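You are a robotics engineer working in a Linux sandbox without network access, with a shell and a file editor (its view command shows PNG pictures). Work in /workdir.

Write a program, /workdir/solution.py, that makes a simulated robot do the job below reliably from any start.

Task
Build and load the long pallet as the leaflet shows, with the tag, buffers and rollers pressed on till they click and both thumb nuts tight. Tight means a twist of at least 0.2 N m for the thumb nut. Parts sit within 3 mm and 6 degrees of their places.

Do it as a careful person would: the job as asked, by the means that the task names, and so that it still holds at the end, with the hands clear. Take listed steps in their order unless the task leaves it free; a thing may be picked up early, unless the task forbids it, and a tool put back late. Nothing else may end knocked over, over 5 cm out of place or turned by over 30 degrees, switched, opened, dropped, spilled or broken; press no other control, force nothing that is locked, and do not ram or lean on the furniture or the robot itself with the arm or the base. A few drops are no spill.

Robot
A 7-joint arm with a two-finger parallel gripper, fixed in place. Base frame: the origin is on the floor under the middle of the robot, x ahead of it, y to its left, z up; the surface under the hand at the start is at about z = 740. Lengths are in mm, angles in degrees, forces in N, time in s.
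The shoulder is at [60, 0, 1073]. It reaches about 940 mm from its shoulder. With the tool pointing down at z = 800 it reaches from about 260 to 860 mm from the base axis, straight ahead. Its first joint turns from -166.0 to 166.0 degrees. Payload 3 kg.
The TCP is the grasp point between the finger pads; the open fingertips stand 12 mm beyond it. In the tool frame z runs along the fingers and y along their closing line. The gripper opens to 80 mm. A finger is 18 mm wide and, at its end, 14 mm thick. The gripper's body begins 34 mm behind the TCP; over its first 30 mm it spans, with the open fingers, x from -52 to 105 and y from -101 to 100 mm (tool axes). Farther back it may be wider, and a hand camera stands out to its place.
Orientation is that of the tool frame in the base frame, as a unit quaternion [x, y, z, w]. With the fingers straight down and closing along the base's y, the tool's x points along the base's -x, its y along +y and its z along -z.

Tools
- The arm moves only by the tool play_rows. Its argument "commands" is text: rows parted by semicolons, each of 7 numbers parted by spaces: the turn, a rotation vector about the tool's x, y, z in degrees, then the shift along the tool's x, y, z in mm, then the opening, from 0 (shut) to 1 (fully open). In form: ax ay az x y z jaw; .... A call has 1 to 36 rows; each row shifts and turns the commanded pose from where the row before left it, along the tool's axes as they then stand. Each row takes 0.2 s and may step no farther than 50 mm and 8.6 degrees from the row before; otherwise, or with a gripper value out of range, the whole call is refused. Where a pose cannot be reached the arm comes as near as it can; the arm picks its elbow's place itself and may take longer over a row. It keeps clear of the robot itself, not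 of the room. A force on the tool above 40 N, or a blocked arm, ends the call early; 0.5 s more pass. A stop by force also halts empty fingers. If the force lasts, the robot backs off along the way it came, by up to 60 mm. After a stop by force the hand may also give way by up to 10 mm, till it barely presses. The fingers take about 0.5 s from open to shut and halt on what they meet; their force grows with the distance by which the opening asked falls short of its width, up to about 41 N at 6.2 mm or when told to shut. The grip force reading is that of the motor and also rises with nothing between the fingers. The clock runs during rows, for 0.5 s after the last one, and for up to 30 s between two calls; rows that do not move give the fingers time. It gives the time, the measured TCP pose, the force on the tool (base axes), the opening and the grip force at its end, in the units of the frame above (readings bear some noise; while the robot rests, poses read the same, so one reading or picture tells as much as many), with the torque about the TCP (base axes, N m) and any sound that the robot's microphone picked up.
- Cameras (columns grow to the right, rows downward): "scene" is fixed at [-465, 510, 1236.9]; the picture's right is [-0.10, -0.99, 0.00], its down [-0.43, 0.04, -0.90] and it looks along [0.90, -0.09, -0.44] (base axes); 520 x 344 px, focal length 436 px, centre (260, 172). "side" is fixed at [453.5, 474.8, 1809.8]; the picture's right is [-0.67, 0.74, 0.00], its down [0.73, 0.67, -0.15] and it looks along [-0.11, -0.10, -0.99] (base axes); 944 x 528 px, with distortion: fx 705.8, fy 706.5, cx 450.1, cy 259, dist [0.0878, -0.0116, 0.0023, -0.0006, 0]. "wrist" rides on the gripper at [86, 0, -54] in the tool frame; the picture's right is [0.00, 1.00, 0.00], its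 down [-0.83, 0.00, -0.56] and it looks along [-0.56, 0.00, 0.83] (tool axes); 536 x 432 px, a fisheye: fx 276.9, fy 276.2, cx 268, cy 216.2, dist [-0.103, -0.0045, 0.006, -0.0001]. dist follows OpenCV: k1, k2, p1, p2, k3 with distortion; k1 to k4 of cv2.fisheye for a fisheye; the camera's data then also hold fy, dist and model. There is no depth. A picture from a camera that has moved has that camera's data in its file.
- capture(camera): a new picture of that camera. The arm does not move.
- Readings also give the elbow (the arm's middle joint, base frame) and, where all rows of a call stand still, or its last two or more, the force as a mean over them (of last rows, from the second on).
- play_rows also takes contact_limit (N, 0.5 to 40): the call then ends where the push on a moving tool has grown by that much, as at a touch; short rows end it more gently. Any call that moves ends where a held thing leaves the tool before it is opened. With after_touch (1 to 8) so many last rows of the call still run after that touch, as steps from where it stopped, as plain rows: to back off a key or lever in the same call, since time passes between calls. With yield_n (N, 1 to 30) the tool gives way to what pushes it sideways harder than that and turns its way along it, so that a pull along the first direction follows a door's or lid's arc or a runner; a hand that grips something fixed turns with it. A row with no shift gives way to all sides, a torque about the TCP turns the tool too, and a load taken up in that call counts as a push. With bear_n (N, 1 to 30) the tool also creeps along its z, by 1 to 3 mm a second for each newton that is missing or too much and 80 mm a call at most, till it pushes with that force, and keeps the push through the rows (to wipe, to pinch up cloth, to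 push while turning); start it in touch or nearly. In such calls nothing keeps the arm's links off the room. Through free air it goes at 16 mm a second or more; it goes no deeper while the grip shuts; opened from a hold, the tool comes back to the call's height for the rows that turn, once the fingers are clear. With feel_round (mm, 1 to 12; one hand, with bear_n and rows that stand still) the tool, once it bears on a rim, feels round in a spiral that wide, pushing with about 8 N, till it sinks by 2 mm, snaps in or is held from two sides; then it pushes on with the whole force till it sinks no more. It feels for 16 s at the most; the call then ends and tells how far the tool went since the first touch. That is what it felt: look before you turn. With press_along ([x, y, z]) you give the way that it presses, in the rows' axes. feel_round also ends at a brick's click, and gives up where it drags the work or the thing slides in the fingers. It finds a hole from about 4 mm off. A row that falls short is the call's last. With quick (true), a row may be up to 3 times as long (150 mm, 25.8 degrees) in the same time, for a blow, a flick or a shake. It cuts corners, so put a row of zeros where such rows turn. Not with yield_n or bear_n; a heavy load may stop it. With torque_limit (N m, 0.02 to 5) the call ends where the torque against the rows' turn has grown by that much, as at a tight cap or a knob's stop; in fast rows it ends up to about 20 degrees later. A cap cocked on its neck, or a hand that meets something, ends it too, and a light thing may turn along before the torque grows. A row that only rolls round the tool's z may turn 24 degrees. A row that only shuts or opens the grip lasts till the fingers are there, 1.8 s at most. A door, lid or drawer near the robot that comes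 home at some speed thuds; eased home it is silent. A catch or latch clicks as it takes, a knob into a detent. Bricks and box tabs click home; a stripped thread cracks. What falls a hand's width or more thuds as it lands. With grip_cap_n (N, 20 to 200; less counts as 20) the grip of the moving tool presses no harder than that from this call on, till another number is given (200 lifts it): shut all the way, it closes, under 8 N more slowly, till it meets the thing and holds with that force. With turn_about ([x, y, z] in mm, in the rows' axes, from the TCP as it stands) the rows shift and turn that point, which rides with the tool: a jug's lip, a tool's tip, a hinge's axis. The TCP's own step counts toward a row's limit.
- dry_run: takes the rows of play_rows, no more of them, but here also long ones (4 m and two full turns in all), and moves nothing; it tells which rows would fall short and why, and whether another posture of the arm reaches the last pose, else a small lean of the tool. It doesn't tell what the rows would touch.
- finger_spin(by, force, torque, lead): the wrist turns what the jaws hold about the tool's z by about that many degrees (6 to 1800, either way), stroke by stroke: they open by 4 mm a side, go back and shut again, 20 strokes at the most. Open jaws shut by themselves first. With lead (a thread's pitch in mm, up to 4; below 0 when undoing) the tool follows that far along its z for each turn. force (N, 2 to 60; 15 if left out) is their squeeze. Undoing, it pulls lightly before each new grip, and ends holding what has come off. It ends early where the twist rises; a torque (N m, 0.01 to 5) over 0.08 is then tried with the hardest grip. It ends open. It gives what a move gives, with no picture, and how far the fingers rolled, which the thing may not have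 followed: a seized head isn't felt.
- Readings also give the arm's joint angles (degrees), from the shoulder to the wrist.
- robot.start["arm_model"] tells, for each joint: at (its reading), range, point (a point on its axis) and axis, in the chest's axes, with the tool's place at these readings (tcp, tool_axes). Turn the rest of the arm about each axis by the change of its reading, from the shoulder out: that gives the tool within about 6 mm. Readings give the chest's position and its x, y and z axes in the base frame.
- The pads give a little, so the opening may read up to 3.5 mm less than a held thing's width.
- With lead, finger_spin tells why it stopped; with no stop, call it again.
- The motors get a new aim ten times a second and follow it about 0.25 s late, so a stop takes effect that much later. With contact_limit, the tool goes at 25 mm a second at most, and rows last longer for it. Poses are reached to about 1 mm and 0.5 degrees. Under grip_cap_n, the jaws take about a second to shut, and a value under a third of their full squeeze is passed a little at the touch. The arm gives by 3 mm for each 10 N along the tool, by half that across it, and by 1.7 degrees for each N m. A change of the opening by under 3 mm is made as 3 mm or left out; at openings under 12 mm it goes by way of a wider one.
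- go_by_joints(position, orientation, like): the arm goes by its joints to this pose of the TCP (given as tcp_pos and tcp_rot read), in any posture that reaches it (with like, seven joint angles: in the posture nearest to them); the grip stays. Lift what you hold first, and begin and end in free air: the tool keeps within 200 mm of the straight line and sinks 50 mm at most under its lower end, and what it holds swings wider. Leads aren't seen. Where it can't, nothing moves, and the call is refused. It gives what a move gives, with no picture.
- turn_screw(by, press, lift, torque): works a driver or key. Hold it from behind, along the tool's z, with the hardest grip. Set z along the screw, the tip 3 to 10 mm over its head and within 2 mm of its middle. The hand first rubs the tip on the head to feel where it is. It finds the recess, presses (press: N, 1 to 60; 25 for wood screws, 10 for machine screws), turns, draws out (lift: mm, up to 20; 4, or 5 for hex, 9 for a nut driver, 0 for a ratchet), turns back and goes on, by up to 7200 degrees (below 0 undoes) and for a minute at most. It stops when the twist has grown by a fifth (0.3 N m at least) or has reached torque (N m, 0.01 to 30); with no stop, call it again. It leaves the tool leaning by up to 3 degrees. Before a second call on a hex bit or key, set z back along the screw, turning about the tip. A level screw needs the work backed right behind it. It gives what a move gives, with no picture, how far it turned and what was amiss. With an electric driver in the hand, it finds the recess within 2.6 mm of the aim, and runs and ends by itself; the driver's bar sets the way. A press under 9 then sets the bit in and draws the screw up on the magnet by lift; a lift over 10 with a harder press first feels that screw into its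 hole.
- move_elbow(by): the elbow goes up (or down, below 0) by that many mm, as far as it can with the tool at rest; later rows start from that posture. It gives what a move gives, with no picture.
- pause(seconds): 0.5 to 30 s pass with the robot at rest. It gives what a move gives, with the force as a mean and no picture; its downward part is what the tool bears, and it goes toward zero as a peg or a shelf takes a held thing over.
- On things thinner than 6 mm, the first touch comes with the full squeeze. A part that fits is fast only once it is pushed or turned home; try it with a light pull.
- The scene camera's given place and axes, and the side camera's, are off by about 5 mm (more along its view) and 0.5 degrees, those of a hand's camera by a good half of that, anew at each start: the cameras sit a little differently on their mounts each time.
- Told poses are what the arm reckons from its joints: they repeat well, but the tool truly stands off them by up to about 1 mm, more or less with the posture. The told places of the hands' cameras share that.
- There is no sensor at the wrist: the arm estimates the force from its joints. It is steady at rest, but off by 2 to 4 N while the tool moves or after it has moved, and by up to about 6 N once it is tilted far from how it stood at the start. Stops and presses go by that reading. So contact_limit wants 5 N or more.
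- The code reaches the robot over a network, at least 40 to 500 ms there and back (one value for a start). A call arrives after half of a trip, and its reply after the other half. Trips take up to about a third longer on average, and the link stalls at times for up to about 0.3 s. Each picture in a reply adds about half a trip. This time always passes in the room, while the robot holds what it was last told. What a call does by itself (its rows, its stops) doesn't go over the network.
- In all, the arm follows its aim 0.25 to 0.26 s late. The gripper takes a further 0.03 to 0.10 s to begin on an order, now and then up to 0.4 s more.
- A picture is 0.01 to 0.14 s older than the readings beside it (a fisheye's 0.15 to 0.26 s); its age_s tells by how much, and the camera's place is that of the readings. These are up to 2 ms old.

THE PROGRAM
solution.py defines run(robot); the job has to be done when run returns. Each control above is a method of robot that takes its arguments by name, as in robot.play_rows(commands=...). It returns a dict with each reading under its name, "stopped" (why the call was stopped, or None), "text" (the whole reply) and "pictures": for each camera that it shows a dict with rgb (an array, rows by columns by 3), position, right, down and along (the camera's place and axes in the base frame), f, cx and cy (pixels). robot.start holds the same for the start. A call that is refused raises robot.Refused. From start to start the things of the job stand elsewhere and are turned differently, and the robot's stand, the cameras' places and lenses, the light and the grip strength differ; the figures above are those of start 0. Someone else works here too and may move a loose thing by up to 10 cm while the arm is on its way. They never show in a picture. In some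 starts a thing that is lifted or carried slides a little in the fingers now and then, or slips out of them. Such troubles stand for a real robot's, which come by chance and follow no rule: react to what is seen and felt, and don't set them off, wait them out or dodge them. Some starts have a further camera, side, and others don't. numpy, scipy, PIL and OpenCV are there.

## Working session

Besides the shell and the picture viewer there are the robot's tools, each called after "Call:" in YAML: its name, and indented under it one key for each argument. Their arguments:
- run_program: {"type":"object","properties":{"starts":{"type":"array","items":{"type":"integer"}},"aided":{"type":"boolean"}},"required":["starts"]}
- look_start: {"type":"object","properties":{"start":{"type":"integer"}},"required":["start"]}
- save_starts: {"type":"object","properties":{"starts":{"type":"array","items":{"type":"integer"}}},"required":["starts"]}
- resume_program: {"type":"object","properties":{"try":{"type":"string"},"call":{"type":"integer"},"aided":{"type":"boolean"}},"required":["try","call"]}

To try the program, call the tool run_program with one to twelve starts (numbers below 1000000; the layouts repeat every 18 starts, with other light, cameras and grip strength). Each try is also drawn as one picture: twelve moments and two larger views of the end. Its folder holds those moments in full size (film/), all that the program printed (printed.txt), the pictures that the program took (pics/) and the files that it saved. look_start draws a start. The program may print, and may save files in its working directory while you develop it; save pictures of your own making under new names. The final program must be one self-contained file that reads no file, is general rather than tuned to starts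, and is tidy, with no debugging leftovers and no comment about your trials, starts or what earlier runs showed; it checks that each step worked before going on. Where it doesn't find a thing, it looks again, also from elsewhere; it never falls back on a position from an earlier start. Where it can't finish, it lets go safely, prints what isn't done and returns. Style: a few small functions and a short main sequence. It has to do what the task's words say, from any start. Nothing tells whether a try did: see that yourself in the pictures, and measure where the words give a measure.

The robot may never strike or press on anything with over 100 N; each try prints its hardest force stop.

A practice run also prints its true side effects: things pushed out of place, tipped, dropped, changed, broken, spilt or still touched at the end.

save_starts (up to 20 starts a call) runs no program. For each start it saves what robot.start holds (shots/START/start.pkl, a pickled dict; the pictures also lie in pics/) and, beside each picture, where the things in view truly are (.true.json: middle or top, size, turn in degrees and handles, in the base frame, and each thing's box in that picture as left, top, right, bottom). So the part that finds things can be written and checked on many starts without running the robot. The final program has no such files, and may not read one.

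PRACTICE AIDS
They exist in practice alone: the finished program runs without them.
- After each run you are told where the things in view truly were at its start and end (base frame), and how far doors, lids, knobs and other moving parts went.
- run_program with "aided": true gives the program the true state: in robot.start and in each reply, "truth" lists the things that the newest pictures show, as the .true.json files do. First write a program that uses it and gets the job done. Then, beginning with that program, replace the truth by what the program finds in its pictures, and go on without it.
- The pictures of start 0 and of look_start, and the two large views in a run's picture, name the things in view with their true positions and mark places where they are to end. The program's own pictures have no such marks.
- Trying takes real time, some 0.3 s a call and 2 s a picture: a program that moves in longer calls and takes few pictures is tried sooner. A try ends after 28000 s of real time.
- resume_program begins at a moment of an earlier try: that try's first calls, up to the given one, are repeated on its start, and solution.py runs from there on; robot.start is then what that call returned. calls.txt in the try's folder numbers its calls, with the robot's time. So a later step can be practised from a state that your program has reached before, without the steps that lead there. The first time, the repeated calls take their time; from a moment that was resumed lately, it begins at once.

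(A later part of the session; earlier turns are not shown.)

View /workdir/tmp/a.png

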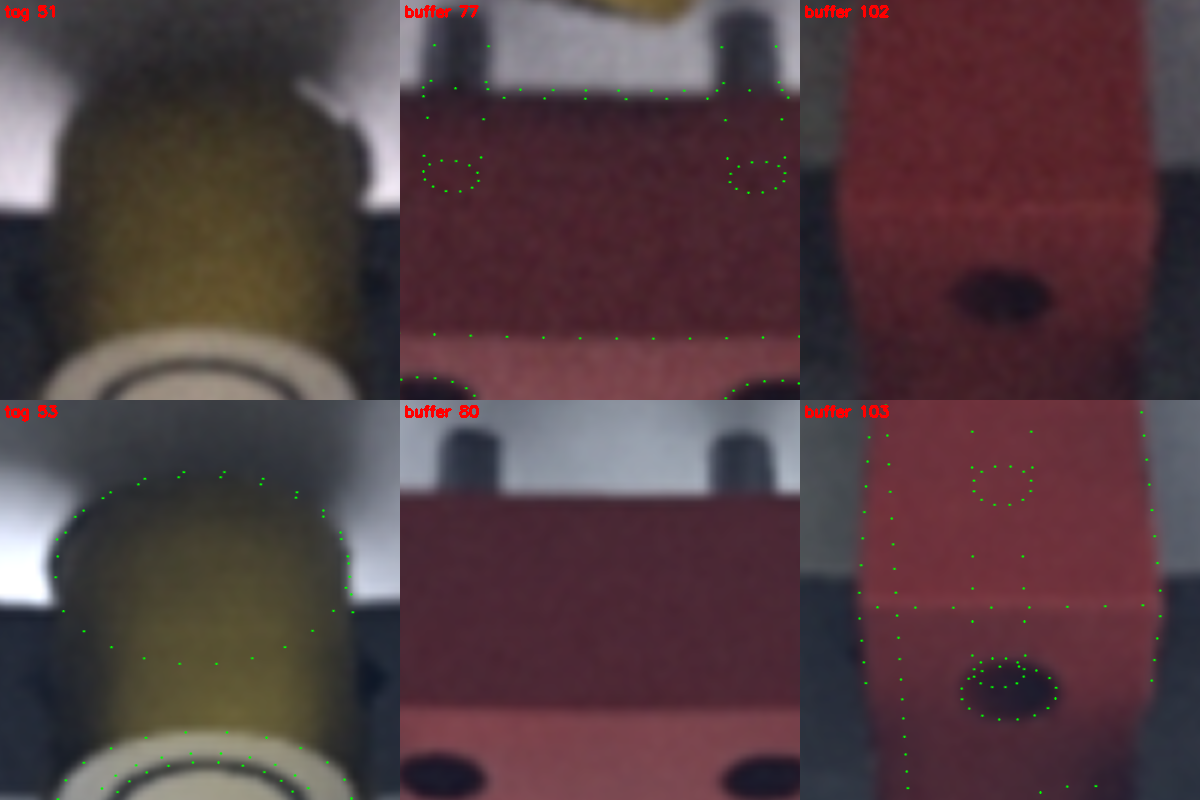

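```bash
cd /workdir && wc -l src/* && cat build.sh
```

```text
  158 src/10_geometry.py
  131 src/20_shapes.py
  105 src/30_pictures.py
  127 src/40_arm.py
   87 src/50_find.py
  304 src/55_bench.py
  181 src/60_plan.py
  229 src/70_job.py
   50 src/80_main.py
 1372 total
#!/bin/bash
cd /workdir
cat src/*.py > solution.py
if [ -n "$1" ]; then cat dev/rec.py "$@" >> solution.py; fi
python3 -m py_compile solution.py
```

```bash
cd /workdir && cat src/10_geometry.py src/20_shapes.py
```

```text
"""Builds and loads the long pallet, guided by edge models fitted to wrist pictures.

Lengths are in mm and angles in degrees. Poses are 4x4 matrices, in the base frame unless said.
"""
from dataclasses import dataclass, replace
from functools import lru_cache
from itertools import product

import cv2
import numpy as np
from numpy.linalg import inv, norm
from scipy.spatial.transform import Rotation

UP = np.array([0.0, 0.0, 1.0])


class Trouble(Exception):
    """A step did not work."""


# ---------------------------------------------------------------- geometry

def frame(pos=(0, 0, 0), turn=(0, 0, 0)):
    """The pose with this position and rotation vector."""
    T = np.eye(4)
    T[:3, :3] = cv2.Rodrigues(np.radians(np.asarray(turn, float)))[0]
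    T[:3, 3] = pos
    return T


def spin(angle):
    return frame(turn=(0, 0, angle))


def at(T, points):
    return np.asarray(points, float) @ T[:3, :3].T + T[:3, 3]


def shifted(T, by):
    return frame(by) @ T


def turn_of(T):
    return Rotation.from_matrix(T[:3, :3]).as_rotvec(degrees=True)


def bearing(v):
    return np.degrees(np.arctan2(v[..., 1], v[..., 0]))


def angle_between(a, b):
    return np.degrees(np.arctan2(norm(np.cross(a, b)), np.dot(a, b)))


def first(pair):
    return pair[0]


def rect(w, h, x=0.0, y=0.0):
    return np.array([(-1, -1), (1, -1), (1, 1), (-1, 1)]) * (w / 2, h / 2) + (x, y)


def disc(d, x=0.0, y=0.0, n=24):
    a = np.arange(n) * 2 * np.pi / n
    return np.stack([np.cos(a), np.sin(a)], 1) * d / 2 + (x, y)


def grid(*axes):
    return np.stack(np.meshgrid(*axes, indexing="ij"), -1)


class Shape:
    """Convex prisms and marks on their faces, with their edges sampled into points."""

    def __init__(self, step=2.0):
        self.step = step
        self.solids = []
        self.edges = np.zeros((0, 13))  # point, direction, normals of both faces, sharpness

    def _edge(self, a, b, one, two, sharp, T):
        count = max(1, int(norm(b - a) / self.step))
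        points = at(T, a + np.outer((np.arange(count) + 0.5) / count, b - a))
        axes = np.array([(b - a) / norm(b - a), one, two]) @ T[:3, :3].T
        rows = np.c_[points, np.tile(np.r_[axes.ravel(), sharp], (count, 1))]
        self.edges = np.vstack([self.edges, rows])

    def mark(self, outline, z, facing=1):
        for a, b in zip(outline, np.roll(outline, -1, 0)):
            self._edge(np.r_[a, z], np.r_[b, z], facing * UP, facing * UP, True, np.eye(4))
        return self

    def bore(self, d, height, x=0.0, y=0.0):
        return self.mark(disc(d, x, y, 16), height).mark(disc(d, x, y, 16), 0, -1)

    def solid(self, rings, T=np.eye(4), foot=True, sides=True):
        """Adds the convex solid through the rings, (outline, z) from the lowest up."""
        p = np.array([np.c_[outline, np.full(len(outline), z)] for outline, z in rings])
        along = np.roll(p, -1, 1) - p
        faces = np.cross(along[:-1], p[1:] - p[:-1])
        faces /= norm(faces, axis=2)[..., None]
        for k, i in np.ndindex(p.shape[:2]):
            last = k == len(faces)
            below, above = faces[k - 1, i] if k else -UP, UP if last else faces[k, i]
            if k or foot:
                self._edge(p[k, i], p[k, i] + along[k, i], below, above, last or not k, T)
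            if sides and not last:
                self._edge(p[k, i], p[k + 1, i], above, faces[k, i - 1], above @ faces[k, i - 1] < 0.7, T)
        normals = np.vstack([*faces, UP, -UP]) @ T[:3, :3].T
        offsets = np.r_[(faces * p[:-1]).sum(2).ravel(), p[-1, 0, 2], -p[0, 0, 2]] + normals @ T[:3, 3]
        self.solids.append((normals, offsets, at(T, p.reshape(-1, 3))))
        return self

    def prism(self, outline, low, high, T=np.eye(4), **edges):
        return self.solid([(outline, low), (outline, high)], T, **edges)

    def lathe(self, *profile, n=24):
        """Adds a round solid given as (diameter, z)."""
        return self.solid([(disc(d, n=n), z) for d, z in profile])

    def corners(self):
        return np.vstack([corners for _, _, corners in self.solids])

    def size(self):
        return np.ptp(self.corners(), axis=0)

    def middle(self):
        return self.corners().min(0) + self.size() / 2

    def skin(self, step):
        """Points all over the surface."""
        points = [self.edges[:, :3], self.corners()]
        for normals, offsets, corners in self.solids:
            box = grid(*(np.linspace(a, b, int((b - a) / step) + 2) for a, b in zip(corners.min(0), corners.max(0))))
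            depth = (offsets - box @ normals.T).min(-1)
            points.append(box[(-0.01 < depth) & (depth < step / 2)])
        points = np.vstack(points)
        return points[np.unique(np.rint(points / (step / 2)), axis=0, return_index=True)[1]]

    def plus(self, other):
        both = Shape(self.step)
        both.solids, both.edges = self.solids + other.solids, np.vstack([self.edges, other.edges])
        return both

    def hides(self, points, eye):
        hidden = np.zeros(len(points), bool)
        for normals, offsets, _ in self.solids:
            rate = (eye - points) @ normals.T
            t = (offsets - 0.15 - points @ normals.T) / np.where(np.abs(rate) < 1e-9, 1e-9, rate)
            hidden |= np.where(rate < -1e-9, t, 0).max(1) < np.where(rate >= -1e-9, t, 1).min(1)
        return hidden

    def seen_edges(self, eye):
        e = self.edges
        sight = eye - e[:, :3]
        one, two = (sight * e[:, 6:9]).sum(1) > 0, (sight * e[:, 9:12]).sum(1) > 0
        e = e[np.where(e[:, 12] > 0, one | two, one != two)]
        return e[~self.hides(e[:, :3], eye), :6]



# ---------------------------------------------------------------- the kit

PLATE_SIZE = (260, 132)
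BOARD_SIZE, BOARD_MIDDLE = (700, 270), (0, -35)  # the kit board under the pallet, in the pallet's frame
BOARD_TOP, TABLE_TOP = -18.0, -26.0
BOARD_TINT, TABLE_TINT = (0, 0, -0.1), (-0.24, 0.23, -0.4)
LEAFLET_SIZE, LEAFLET_LEAN = (420, 297), 25
NEST_FLOOR = 11.0  # of a block, on which the strips lie and the nuts bear
THREAD_PITCH, NUT_TWIST = 1.25, 0.3
FINGERTIP = 11.7


def pallet_shape():
    """The plate, with the origin in the middle of its top and y toward its back."""
    s = Shape(3).prism(rect(*PLATE_SIZE), -12, 0, foot=False, sides=False)
    s.mark(disc(21, -94), 0).mark(rect(30, 12, 40, -58), 0).prism(rect(25.2, 11.2, -40, -60), 0, 9)
    for j in (-1, 1):
        s.mark(disc(8.5, -62, 29 * j, 16), 0).prism(disc(7.8, 62, 29 * j, 16), 0, 24.3, foot=False)
        for i in (-1, 1):
            s.prism(disc(6.6, 114 * i, 50 * j, 16), 0, 18, foot=False)
            s.prism(disc(13.7, 114 * i, 50 * j, 16), 0, 1.8, foot=False, sides=False)
            s.prism(disc(3.8, 122 * i, 10 * j, 12), 0, 13, foot=False)
    return s


def tag_shape():
    return Shape(1.5).lathe((20, 0), (20, 19), (18, 20)).mark(disc(13.4), 20).mark(disc(11.4), 20)


def buffer_shape():
    return Shape().prism(rect(16, 36), 0, 18).bore(5.5, 18, 0, 10).bore(5.5, 18, 0, -10)


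def roller_shape():
    return Shape(1.5).lathe((22, 0), (22, 14)).bore(8, 14)


def flag_shape():
    arc = [(9.5 * np.cos(a), 30 + 9.5 * np.sin(a)) for a in np.linspace(0, np.pi, 13)]
    return Shape(1.5).prism(np.array([(-9.5, 0), (9.5, 0), *arc]), -2.5, 2.5, frame(turn=(90, 0, 0)))


def dowel_shape():
    return Shape(1.5).lathe((6.2, 0), (8, 0.9), (8, 33.1), (6.2, 34), n=16)


def block_shape():
    s = Shape(3).prism(rect(150, 38), 0, 11).bore(8.6, 11, 62).bore(8.6, 11, -62)
    for i in (-1, 1):
        s.prism(rect(95, 2.8, 0, 17.1 * i), 11, 16, foot=False, sides=False)
        s.prism(rect(2.8, 31.4, 46.1 * i), 11, 16, sides=False)
    return s


def nut_shape():
    return Shape(1.5).lathe((16, 0), (16, 6)).lathe((26, 6), (26, 16)).bore(8.4, 16)


def strip_shape():
    s = Shape().prism(rect(88, 30), 0, 16)
    for x in (np.arange(12) - 5.5) * 7.2:
        s.mark(disc(3.9, x, 9.5, 6), 16).mark(disc(3.9, x, -9.5, 6), 16)
    return s


def finger_shape(width, grow=0.0):
    """Both fingers in the tool frame, at this opening."""
    s = Shape(4)
    for side in (frame(turn=(0, -90, 0)), spin(180) @ frame(turn=(0, -90, 0))):
        tip = np.array([(-7.0, 0), (FINGERTIP, 0), (FINGERTIP, 14.3), (-7, 14.3)])
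        shank = np.array([(-36.0, 12), (-23, 12), (-7, 5), (-7, 14.3), (-23, 26), (-36, 26)])
        for outline in (tip, shank):
            s.prism(outline + (0, width / 2), -9 - grow, 9 + grow, side)
    return s


def hand_shape():
    """The gripper's body, its camera and the flange, in the tool frame."""
    s = Shape(6).prism(rect(41, 202), -100, -34).prism(disc(88), -260, -100).prism(disc(56, -43, -43), -138, -103)
    camera = np.array([(30.0, -94), (86, -86), (105, -64), (95, -46), (30, -84)])
    s.prism(rect(22, 34, -41), -82, -40).prism(camera, -17, 17, frame(turn=(90, 0, 0)))
    return s.prism(disc(125), -270, -160)


@dataclass(eq=False)
class Kind:
    """A kind of part. Its frame has the origin in the middle of its foot, and z up as it is fitted."""
    name: str
    shape: Shape
    tint: tuple  # redness, blueness and brightness against the board's colour
    seats: list  # its places on the pallet
    mouth: float  # the height of its foot over the pallet at which it begins to go on or in
    tip: float  # how far the fingertips keep above its foot
    rests: tuple = ()  # turns that lay it on its other sides
    is_round: bool = False
    flips: bool = False  # both ends are alike
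    clicks: bool = False
    stand: Shape = None  # the holder that it comes in
    waist: float = 0.0  # the height from which on it has its full width

    def most_lean(self):
        """How far the hand may lean while it fits the part. One that can't be stood up on the board needs more."""
        return 60 if self.stand else 25

    def turns(self):
        """The turns that leave it looking the same."""
        spins = [spin(a) for a in range(0, 360, 15 if self.is_round else 180)]
        flip = frame((0, 0, self.shape.size()[2]), (0, 180, 0))
        return spins + [flip @ S for S in spins if self.flips]


PALLET, HAND = pallet_shape(), hand_shape().skin(14)
BOARD = Shape(1000).prism(rect(*BOARD_SIZE, *BOARD_MIDDLE), TABLE_TOP, BOARD_TOP)
SIDE, END, OVER = (0, 90, 0), (90, 0, 0), (0, 180, 0)
TAG = Kind("tag", tag_shape(), (0.11, -0.64, -0.25), [(-94, 0, -7)], 0, 9, (SIDE, OVER), is_round=True, clicks=True)
BUFFER = Kind("buffer", buffer_shape(), (0.72, 0.1, -0.85), [(-122, 0, 0), (122, 0, 0)], 13, 5.5, (SIDE, END),
              flips=True, clicks=True)
ROLLER = Kind("roller", roller_shape(), (-0.03, 0.06, 0.1), [(x, y, 2) for y in (50, -50) for x in (-114, 114)], 18, 3,
              (SIDE,), is_round=True, flips=True, clicks=True)
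FLAG = Kind("flag", flag_shape(), (-0.08, 0.2, -0.7), [(-40, -60, 0)], 9, 14, (END, SIDE),
            stand=Shape().prism(rect(26, 12), 0, 9))
DOWEL = Kind("dowel", dowel_shape(), (-0.04, 0.12, -0.45), [(-62, 29, -10), (-62, -29, -10)], 0, 18, (SIDE,),
             is_round=True, flips=True, stand=Shape().lathe((18, 0), (18, 15)))
BLOCK = Kind("nest block", block_shape(), (-0.08, 0.22, -0.9), [(0, 29, 0), (0, -29, 0)], 24.3, 2.5)
NUT = Kind("thumb nut", nut_shape(), (0.13, -0.38, -0.4), [(62, 29, 20), (62, -29, 20)], 24.3, 7.5,
           (SIDE, OVER, (0, 50, 0)), is_round=True, waist=6)
BLUE = Kind("blue strip", strip_shape(), (-0.33, 0.45, -0.7), [(0, 29, 11)], 16, 7.5)
ORANGE = Kind("orange strip", strip_shape(), (0.38, -0.19, -0.55), [(0, -29, 11)], 16, 7.5)
STEPS = (TAG, BUFFER, ROLLER, FLAG, DOWEL, BLOCK, NUT, BLUE, ORANGE)
```

```bash
cd /workdir && cat src/30_pictures.py src/40_arm.py src/50_find.py
```

```text
# ---------------------------------------------------------------- pictures

class View:
    """A wrist picture. `told` is the camera's pose as told, `eye` as calibrated."""

    def __init__(self, picture, correction=np.eye(4), covers=()):
        self.rgb = cv2.GaussianBlur(picture["rgb"].astype(np.float32), (0, 0), 0.6)
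        self.focal = np.array([picture["f"], picture.get("fy", picture["f"])])
        self.centre = np.array([picture["cx"], picture["cy"]])
        self.lens = np.r_[np.asarray(picture["dist"], float)[::-1], 1]
        u, _, vt = np.linalg.svd(np.array([picture["right"], picture["down"], picture["along"]], float).T)
        self.told = frame(picture["position"])
        self.told[:3, :3] = u @ vt
        self.eye = self.told @ correction
        self.covers = list(covers)  # (shape, pose) of what is known to stand in the way

    def pixels(self, q):
        """Where points given in the camera's frame show."""
        r = np.hypot(q[..., 0], q[..., 1]) + 1e-9
        t = np.arctan2(r, q[..., 2])
        return q[..., :2] * (t * np.polyval(self.lens, t * t) / r)[..., None] * self.focal + self.centre

    def colours(self, px):
        px = px.astype(np.float32)
        return cv2.remap(self.rgb, px[..., 0], px[..., 1], cv2.INTER_LINEAR, borderMode=cv2.BORDER_REPLICATE)

    def shows(self, q, covers=()):
        """Which points (camera frame) lie within the lens's circle, above the hand and behind no cover."""
        px = self.pixels(q)
        x, y = np.moveaxis(px - self.centre, -1, 0)
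        shown = (np.hypot(x, y) < 258) & (px[..., 1] > 6) & (y < 180 - x * x / 620) & (q[..., 2] > 0)
        for shape, pose in [*self.covers, *covers]:
            T = inv(pose) @ self.eye
            shown[shown] = ~shape.hides(at(T, q[shown]), T[:3, 3])
        return shown

    def onto(self, points):
        """The colours seen at a sheet of points, and which of them are in view."""
        q = at(inv(self.eye), points)
        return self.colours(self.pixels(q)), self.shows(q)


def match_edges(view, shape, T, reach, covers):
    """For the shape's edges at T (camera frame): points, the pixels found for them, normals, strengths."""
    e = shape.seen_edges(inv(T)[:3, 3])
    e = e[view.shows(at(T, e[:, :3]), covers)]
    if not len(e):
        return np.zeros((0, 3)), np.zeros((0, 2)), np.zeros((0, 2)), np.zeros(0)
    px = view.pixels(at(T, e[:, :3]))
    along = view.pixels(at(T, e[:, :3] + 0.1 * e[:, 3:])) - px
    along /= norm(along, axis=1)[:, None] + 1e-12
    normal = along[:, ::-1] * (-1, 1)
    s = np.arange(-np.ceil(2 * reach) - 2, np.ceil(2 * reach) + 3) / 2
    line = px[:, None] + s[:, None] * normal[:, None]
    colour = sum(view.colours(line + k * along[:, None]) for k in (-1, 0, 1)) / 3
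    slope = norm(colour[:, 2:] - colour[:, :-2], axis=2) / (colour.mean((1, 2))[:, None] + 60)
    middle = slope[:, 1:-1]
    peak = np.where((middle >= slope[:, :-2]) & (middle > slope[:, 2:]), middle, 0)
    k = (np.sqrt(peak) * np.exp(-0.7 * (s[2:-2] / reach) ** 2)).argmax(1)
    i = np.arange(len(k))
    a, b, c = slope[i, k], slope[i, k + 1], slope[i, k + 2]
    found = s[k + 2] + 0.25 * np.clip((c - a) / (2 * b - a - c + 1e-9), -1, 1)
    return e[:, :3], px + found[:, None] * normal, normal, np.clip((peak[i, k] - 0.012) / 0.05, 0, 1)


def adjust(views, shape, poses, spread, reaches, covers=()):
    """Finds the x for which the shape at poses(x), one for each camera, lies on the pictures' edges.

    Returns x and the share of the shape's edges that the pictures bear out.
    """
    spread = np.asarray(spread, float)
    x = np.zeros(len(spread))
    for reach in reaches:
        matches = [match_edges(v, shape, T, reach, covers) for v, T in zip(views, poses(x))]
        strength = np.concatenate([m[3] for m in matches])
        if len(strength) < 12:
            return x, 0.0

        def misses(y):
            return np.concatenate([((v.pixels(at(T, points)) - px) * normal).sum(1)
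                                   for v, T, (points, px, normal, _) in zip(views, poses(y), matches)])

        miss = misses(x)
        J = np.stack([(misses(x + 1e-3 * unit) - miss) / 1e-3 for unit in np.eye(len(x))], 1)
        weight = strength
        for _ in range(6):
            step = -np.linalg.solve(J.T @ (J * weight[:, None]) + np.diag(spread ** -2),
                                    J.T @ (weight * miss) + x / spread ** 2)
            left = miss + J @ step
            weight = strength / (1 + (left / (0.4 * reach)) ** 2) ** 2
        x = x + step
    return x, float(np.mean(strength * np.exp(-(left / 0.8) ** 2)))


def fit(views, shape, pose, spread, reaches=(5, 3, 2, 1.5), covers=(), axes=np.eye(4)):
    """Refines a pose. The spread tells how far it may shift along, and turn about, the given axes."""
    pivot = axes.copy()
    pivot[:3, 3] = at(pose, shape.middle())
    local = inv(pivot) @ pose
    to_camera = [inv(v.eye) @ pivot for v in views]
    x, quality = adjust(views, shape, lambda y: [T @ frame(y[:3], y[3:]) @ local for T in to_camera],
                        spread, reaches, covers)
    return pivot @ frame(x[:3], x[3:]) @ local, quality



# ---------------------------------------------------------------- the arm

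SHOULDER = np.array([60.0, 0.0, 1073.0])
DOWN = frame(turn=(0, 180, 0))  # fingers down, the hand's camera looking toward +x
YAW_MIDDLE, YAW_PLAY = 45, 155  # the last joint's range, as the hand's yaw against the arm's bearing


def hand_pose(pos, yaw, lean=0.0):
    """Fingers down, the camera looking toward `yaw` and the fingertips leaning that way."""
    return frame(pos, (0, 0, yaw)) @ DOWN @ frame(turn=(0, -lean, 0))


def wrist_from_shoulder(T):
    return T[..., :3, 3] - 207 * T[..., :3, 2] - SHOULDER


def slack(T):
    """How much farther the arm could stretch at these tool poses."""
    way = wrist_from_shoulder(T)
    along = (way * T[..., :3, 2]).sum(-1)
    return 719 - np.hypot(along, np.sqrt((way * way).sum(-1) - along ** 2) - 88)


def wound(T):
    """How far these tool poses turn the last joint from the middle of its range."""
    M = T @ DOWN
    yaw = np.degrees(np.arctan2(M[..., 1, 0] - M[..., 0, 1], M[..., 0, 0] + M[..., 1, 1]))
    return (yaw - bearing(T[..., :3, 3] - SHOULDER) - YAW_MIDDLE + 180) % 360 - 180


def lean_of(T):
    return np.degrees(np.arccos(np.clip(-T[..., 2, 2], -1, 1)))


def nearest_in_reach(T, spare=12.0):
    """The pose itself, or one moved toward the robot till the arm reaches it."""
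    inward = (SHOULDER - T[:3, 3]) * (1, 1, 0)
    while slack(T) < spare:
        T = shifted(T, 2 * inward / norm(inward))
    return T


def between(A, B, step=45.0):
    """Poses from A to B, each one row from the last, that keep the last joint within its range."""
    yaw_a, yaw_b = (wound(T) + YAW_MIDDLE + bearing(T[:3, 3] - SHOULDER) for T in (A, B))
    lean_a, lean_b = turn_of(spin(-yaw_a) @ A @ DOWN), turn_of(spin(-yaw_b) @ B @ DOWN)
    turn = abs(yaw_b - yaw_a) + norm(lean_b - lean_a)
    count = max(1, int(np.ceil(max(norm(B[:3, 3] - A[:3, 3]) / step, turn / 8.2))))
    return [frame(A[:3, 3] + f * (B - A)[:3, 3], (0, 0, yaw_a + f * (yaw_b - yaw_a)))
            @ frame(turn=lean_a + f * (lean_b - lean_a)) @ DOWN for f in np.arange(1, count + 1) / count]


class Arm:
    """Keeps the commanded pose (`aim`) and turns poses into rows."""

    def __init__(self, robot):
        self.robot = robot
        self.clicks = 0
        self.read(robot.start)
        self.aim = self.pose
        self.opening = min(self.width, 80.0)
        self.correction = np.eye(4)
        self.mount = inv(self.pose) @ View(robot.start["pictures"]["wrist"]).told

    def read(self, reply):
        self.pose = frame(reply["tcp_pos"], Rotation.from_quat(reply["tcp_rot"]).as_rotvec(degrees=True))
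        self.width = reply["gripper_width"]
        self.clicks += any(sound in str(reply.get("heard")) for sound in ("snap", "click"))
        return reply.get("stopped")

    def rows(self, poses):
        steps = [inv(A) @ B for A, B in zip([self.aim, *poses], poses)]
        return "; ".join(" ".join(f"{v:.4f}" for v in (*turn_of(S), *S[:3, 3], self.opening / 80)) for S in steps)

    def play(self, poses, **options):
        """Runs through the poses. Returns why the arm was stopped, or None."""
        for start in range(0, len(poses), 36):
            batch = poses[start:start + 36]
            stop = self.read(self.robot.play_rows(commands=self.rows(batch), **options))
            self.aim = self.pose if stop or "feel_round" in options else batch[-1]
            if stop and "left the tool" in stop:
                raise Trouble("the part slipped out of the fingers")
            if stop:
                return stop
        return None

    def move(self, *targets, step=45.0):
        """Goes through free air from target to target, with a short rest at each."""
        poses = [self.aim]
        for T in targets:
            poses += [nearest_in_reach(P, 2) for P in between(poses[-1], T, step)] + [T]
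        stop = self.play(poses[1:])
        if stop or norm((self.aim - self.pose)[:3, 3]) > 5:
            self.aim = self.pose
            raise Trouble(f"the arm did not get through ({stop or 'it fell short'})")

    def push(self, by, force, step=2.5):
        """Shifts the hand till it meets that force. Tells whether it did."""
        return self.play(between(self.aim, shifted(self.aim, by), step), contact_limit=force) is not None

    def centre(self, target, axis):
        """Shifts the hand till its measured position lies on the line through the target along the axis."""
        for _ in range(3):
            miss = (target - self.pose)[:3, 3]
            miss -= axis * (miss @ axis)
            if norm(miss) < 0.25:
                return
            self.move(shifted(self.aim, miss))

    def grip(self, opening):
        self.opening = float(np.clip(opening, 0, 80))
        self.play([self.aim] * 2)

    def reaches(self, *targets):
        """Asks the robot whether it can go through these poses."""
        poses = [self.aim]
        for T in targets:
            poses += between(poses[-1], T)[::-4][::-1]
        return "would fall short" not in self.robot.dry_run(commands=self.rows(poses[1:]))

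    def look(self):
        view = View(self.robot.capture(camera="wrist")["pictures"]["wrist"], self.correction)
        view.tool = view.told @ inv(self.mount)
        view.covers = [(finger_shape(self.width, 1.5), view.tool)]
        return view

# ---------------------------------------------------------------- finding the pallet

def warmth(rgb):
    """High on the beige board, low on the blue table."""
    return (rgb[..., 0] - rgb[..., 2]) / (rgb.sum(-1) + 30)


def pallet_guesses(view, table_z, cell=6.0):
    """Poses at which a grey plate lies on a beige board that lies on a blue table, best first."""
    middle = view.eye[:3, 3] + view.eye[:3, 2] * (table_z - view.eye[2, 3]) / view.eye[2, 2]
    span = np.arange(-100, 100) * cell
    points = grid(middle[0] + span, middle[1] + span, [table_z + 15])[:, :, 0]
    rgb, shown = view.onto(points)
    shown = shown.astype(np.float32)
    warm = warmth(rgb) * shown
    layers = np.dstack([shown, warm, warm ** 2])
    guesses = []
    for yaw in range(0, 360, 4):
        local = at(spin(-yaw), grid(span[30:-29], span[30:-29], [0])[:, :, 0])[..., :2]
        plate = (np.abs(local) - (130, 66)).max(-1)
        board = (np.abs(local - BOARD_MIDDLE) - np.divide(BOARD_SIZE, 2)).max(-1)
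        means, scatter = [], 1e-4
        for zone, least in ((plate < 0, 0.7), ((0 < plate) & (plate < 50) & (board < 0), 0.4),
                            ((0 < board) & (board < 30), 0.3)):
            sums = cv2.filter2D(layers, -1, (zone / zone.sum()).astype(np.float32), borderType=cv2.BORDER_CONSTANT)
            share = np.where(sums[..., 0] > least, sums[..., 0], np.nan)
            means.append(sums[..., 1] / share)
            scatter = scatter + np.abs(sums[..., 2] / share - means[-1] ** 2)
        score = np.nan_to_num(np.minimum(means[1] - means[0], means[0] - means[2]) / np.sqrt(scatter))
        best = np.unravel_index(score.argmax(), score.shape)
        guesses.append((score[best], frame((*points[best][:2], table_z - TABLE_TOP), (0, 0, yaw))))
    return [pose for score, pose in sorted(guesses, key=lambda g: -g[0])[:4] if score > 0]


def spot_pallet(view, table_z):
    fits = [fit([view], PALLET, pose, (15, 15, 8, 0.3, 0.3, 4), (9, 7, 5, 3, 2, 1.5))
            for pose in pallet_guesses(view, table_z)]
    return max(fits, key=lambda f: f[1], default=(None, 0.0))


def over(pallet, pos, yaw=0.0, lean=0.0, roll=0.0):
    """A hand pose given in the pallet's frame; at yaw 0 the camera looks toward the pallet's back."""
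    pose = hand_pose(at(pallet, pos), bearing(pallet[:3, 1]) + yaw, lean) @ frame(turn=(roll, 0, 0))
    return nearest_in_reach(pose)


def find_pallet(arm):
    """Looks from where the hand is, then round the robot; every find is checked from above."""
    table_z = 740.0
    scene = arm.robot.start["pictures"]["scene"]
    watched = scene["position"] + scene["along"] * (table_z - scene["position"][2]) / scene["along"][2]
    for turn in (None, 0, 35, -35, 70, -70):
        if turn is not None:
            yaw = bearing(watched - SHOULDER) + turn
            arm.move(hand_pose(at(frame(SHOULDER * (1, 1, 0), (0, 0, yaw)), (480, 0, 1070)), yaw))
        pallet, quality = spot_pallet(arm.look(), table_z)
        if quality < 0.3:
            continue
        yaw = bearing(pallet[:3, 3] - SHOULDER)
        arm.move(nearest_in_reach(hand_pose(at(frame(pallet[:3, 3], (0, 0, yaw)), (-50, 0, 210)), yaw)))
        view = arm.look()
        pallet, quality = max((fit([view], PALLET, pallet @ spin(a), (10, 10, 8, 0.3, 0.3, 3), (9, 7, 5, 3, 2, 1.5))
                               for a in (0, 180)), key=lambda f: f[1])
        if quality > 0.45:
            return pallet
    raise Trouble("the pallet was not found")


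def calibrate(arm, pallet):
    """Finds how the hand's camera truly sits from views of the pallet. Returns the pallet's pose."""
    views, mounts = [], []
    for pos, *angles in (((0, -5, 85), -80), ((-35, -10, 90), -10, 0, 22), ((0, -10, 80), 0, 20),
                         ((35, -10, 90), 10, 0, -22), ((0, -5, 85), 90), ((0, -60, 85), 160)):
        arm.move(*[over(pallet, pos, *angles)] * 2)
        views.append(arm.look())
        mounts.append(inv(arm.pose) @ views[-1].told)
    arm.mount = frame(np.mean(mounts, 0)[:3, 3], np.mean([turn_of(m) for m in mounts], 0))
    pallet = frame(pallet[:3, 3], (0, 0, bearing(pallet[:3, 0])))
    x, quality = adjust(views, PALLET,
                        lambda y: [inv(v.told @ frame(y[6:9], y[9:])) @ pallet @ frame(y[:3], y[3:6]) for v in views],
                        (8, 8, 8, 1e-3, 1e-3, 1, 4, 4, 5, 0.5, 0.5, 0.5), (14, 11, 8, 6, 4, 3, 2, 1.5, 1.5))
    if quality < 0.45:
        raise Trouble("the hand's camera could not be calibrated")
    arm.correction = frame(x[6:9], x[9:])
    return pallet @ frame(x[:3], x[3:6])
```

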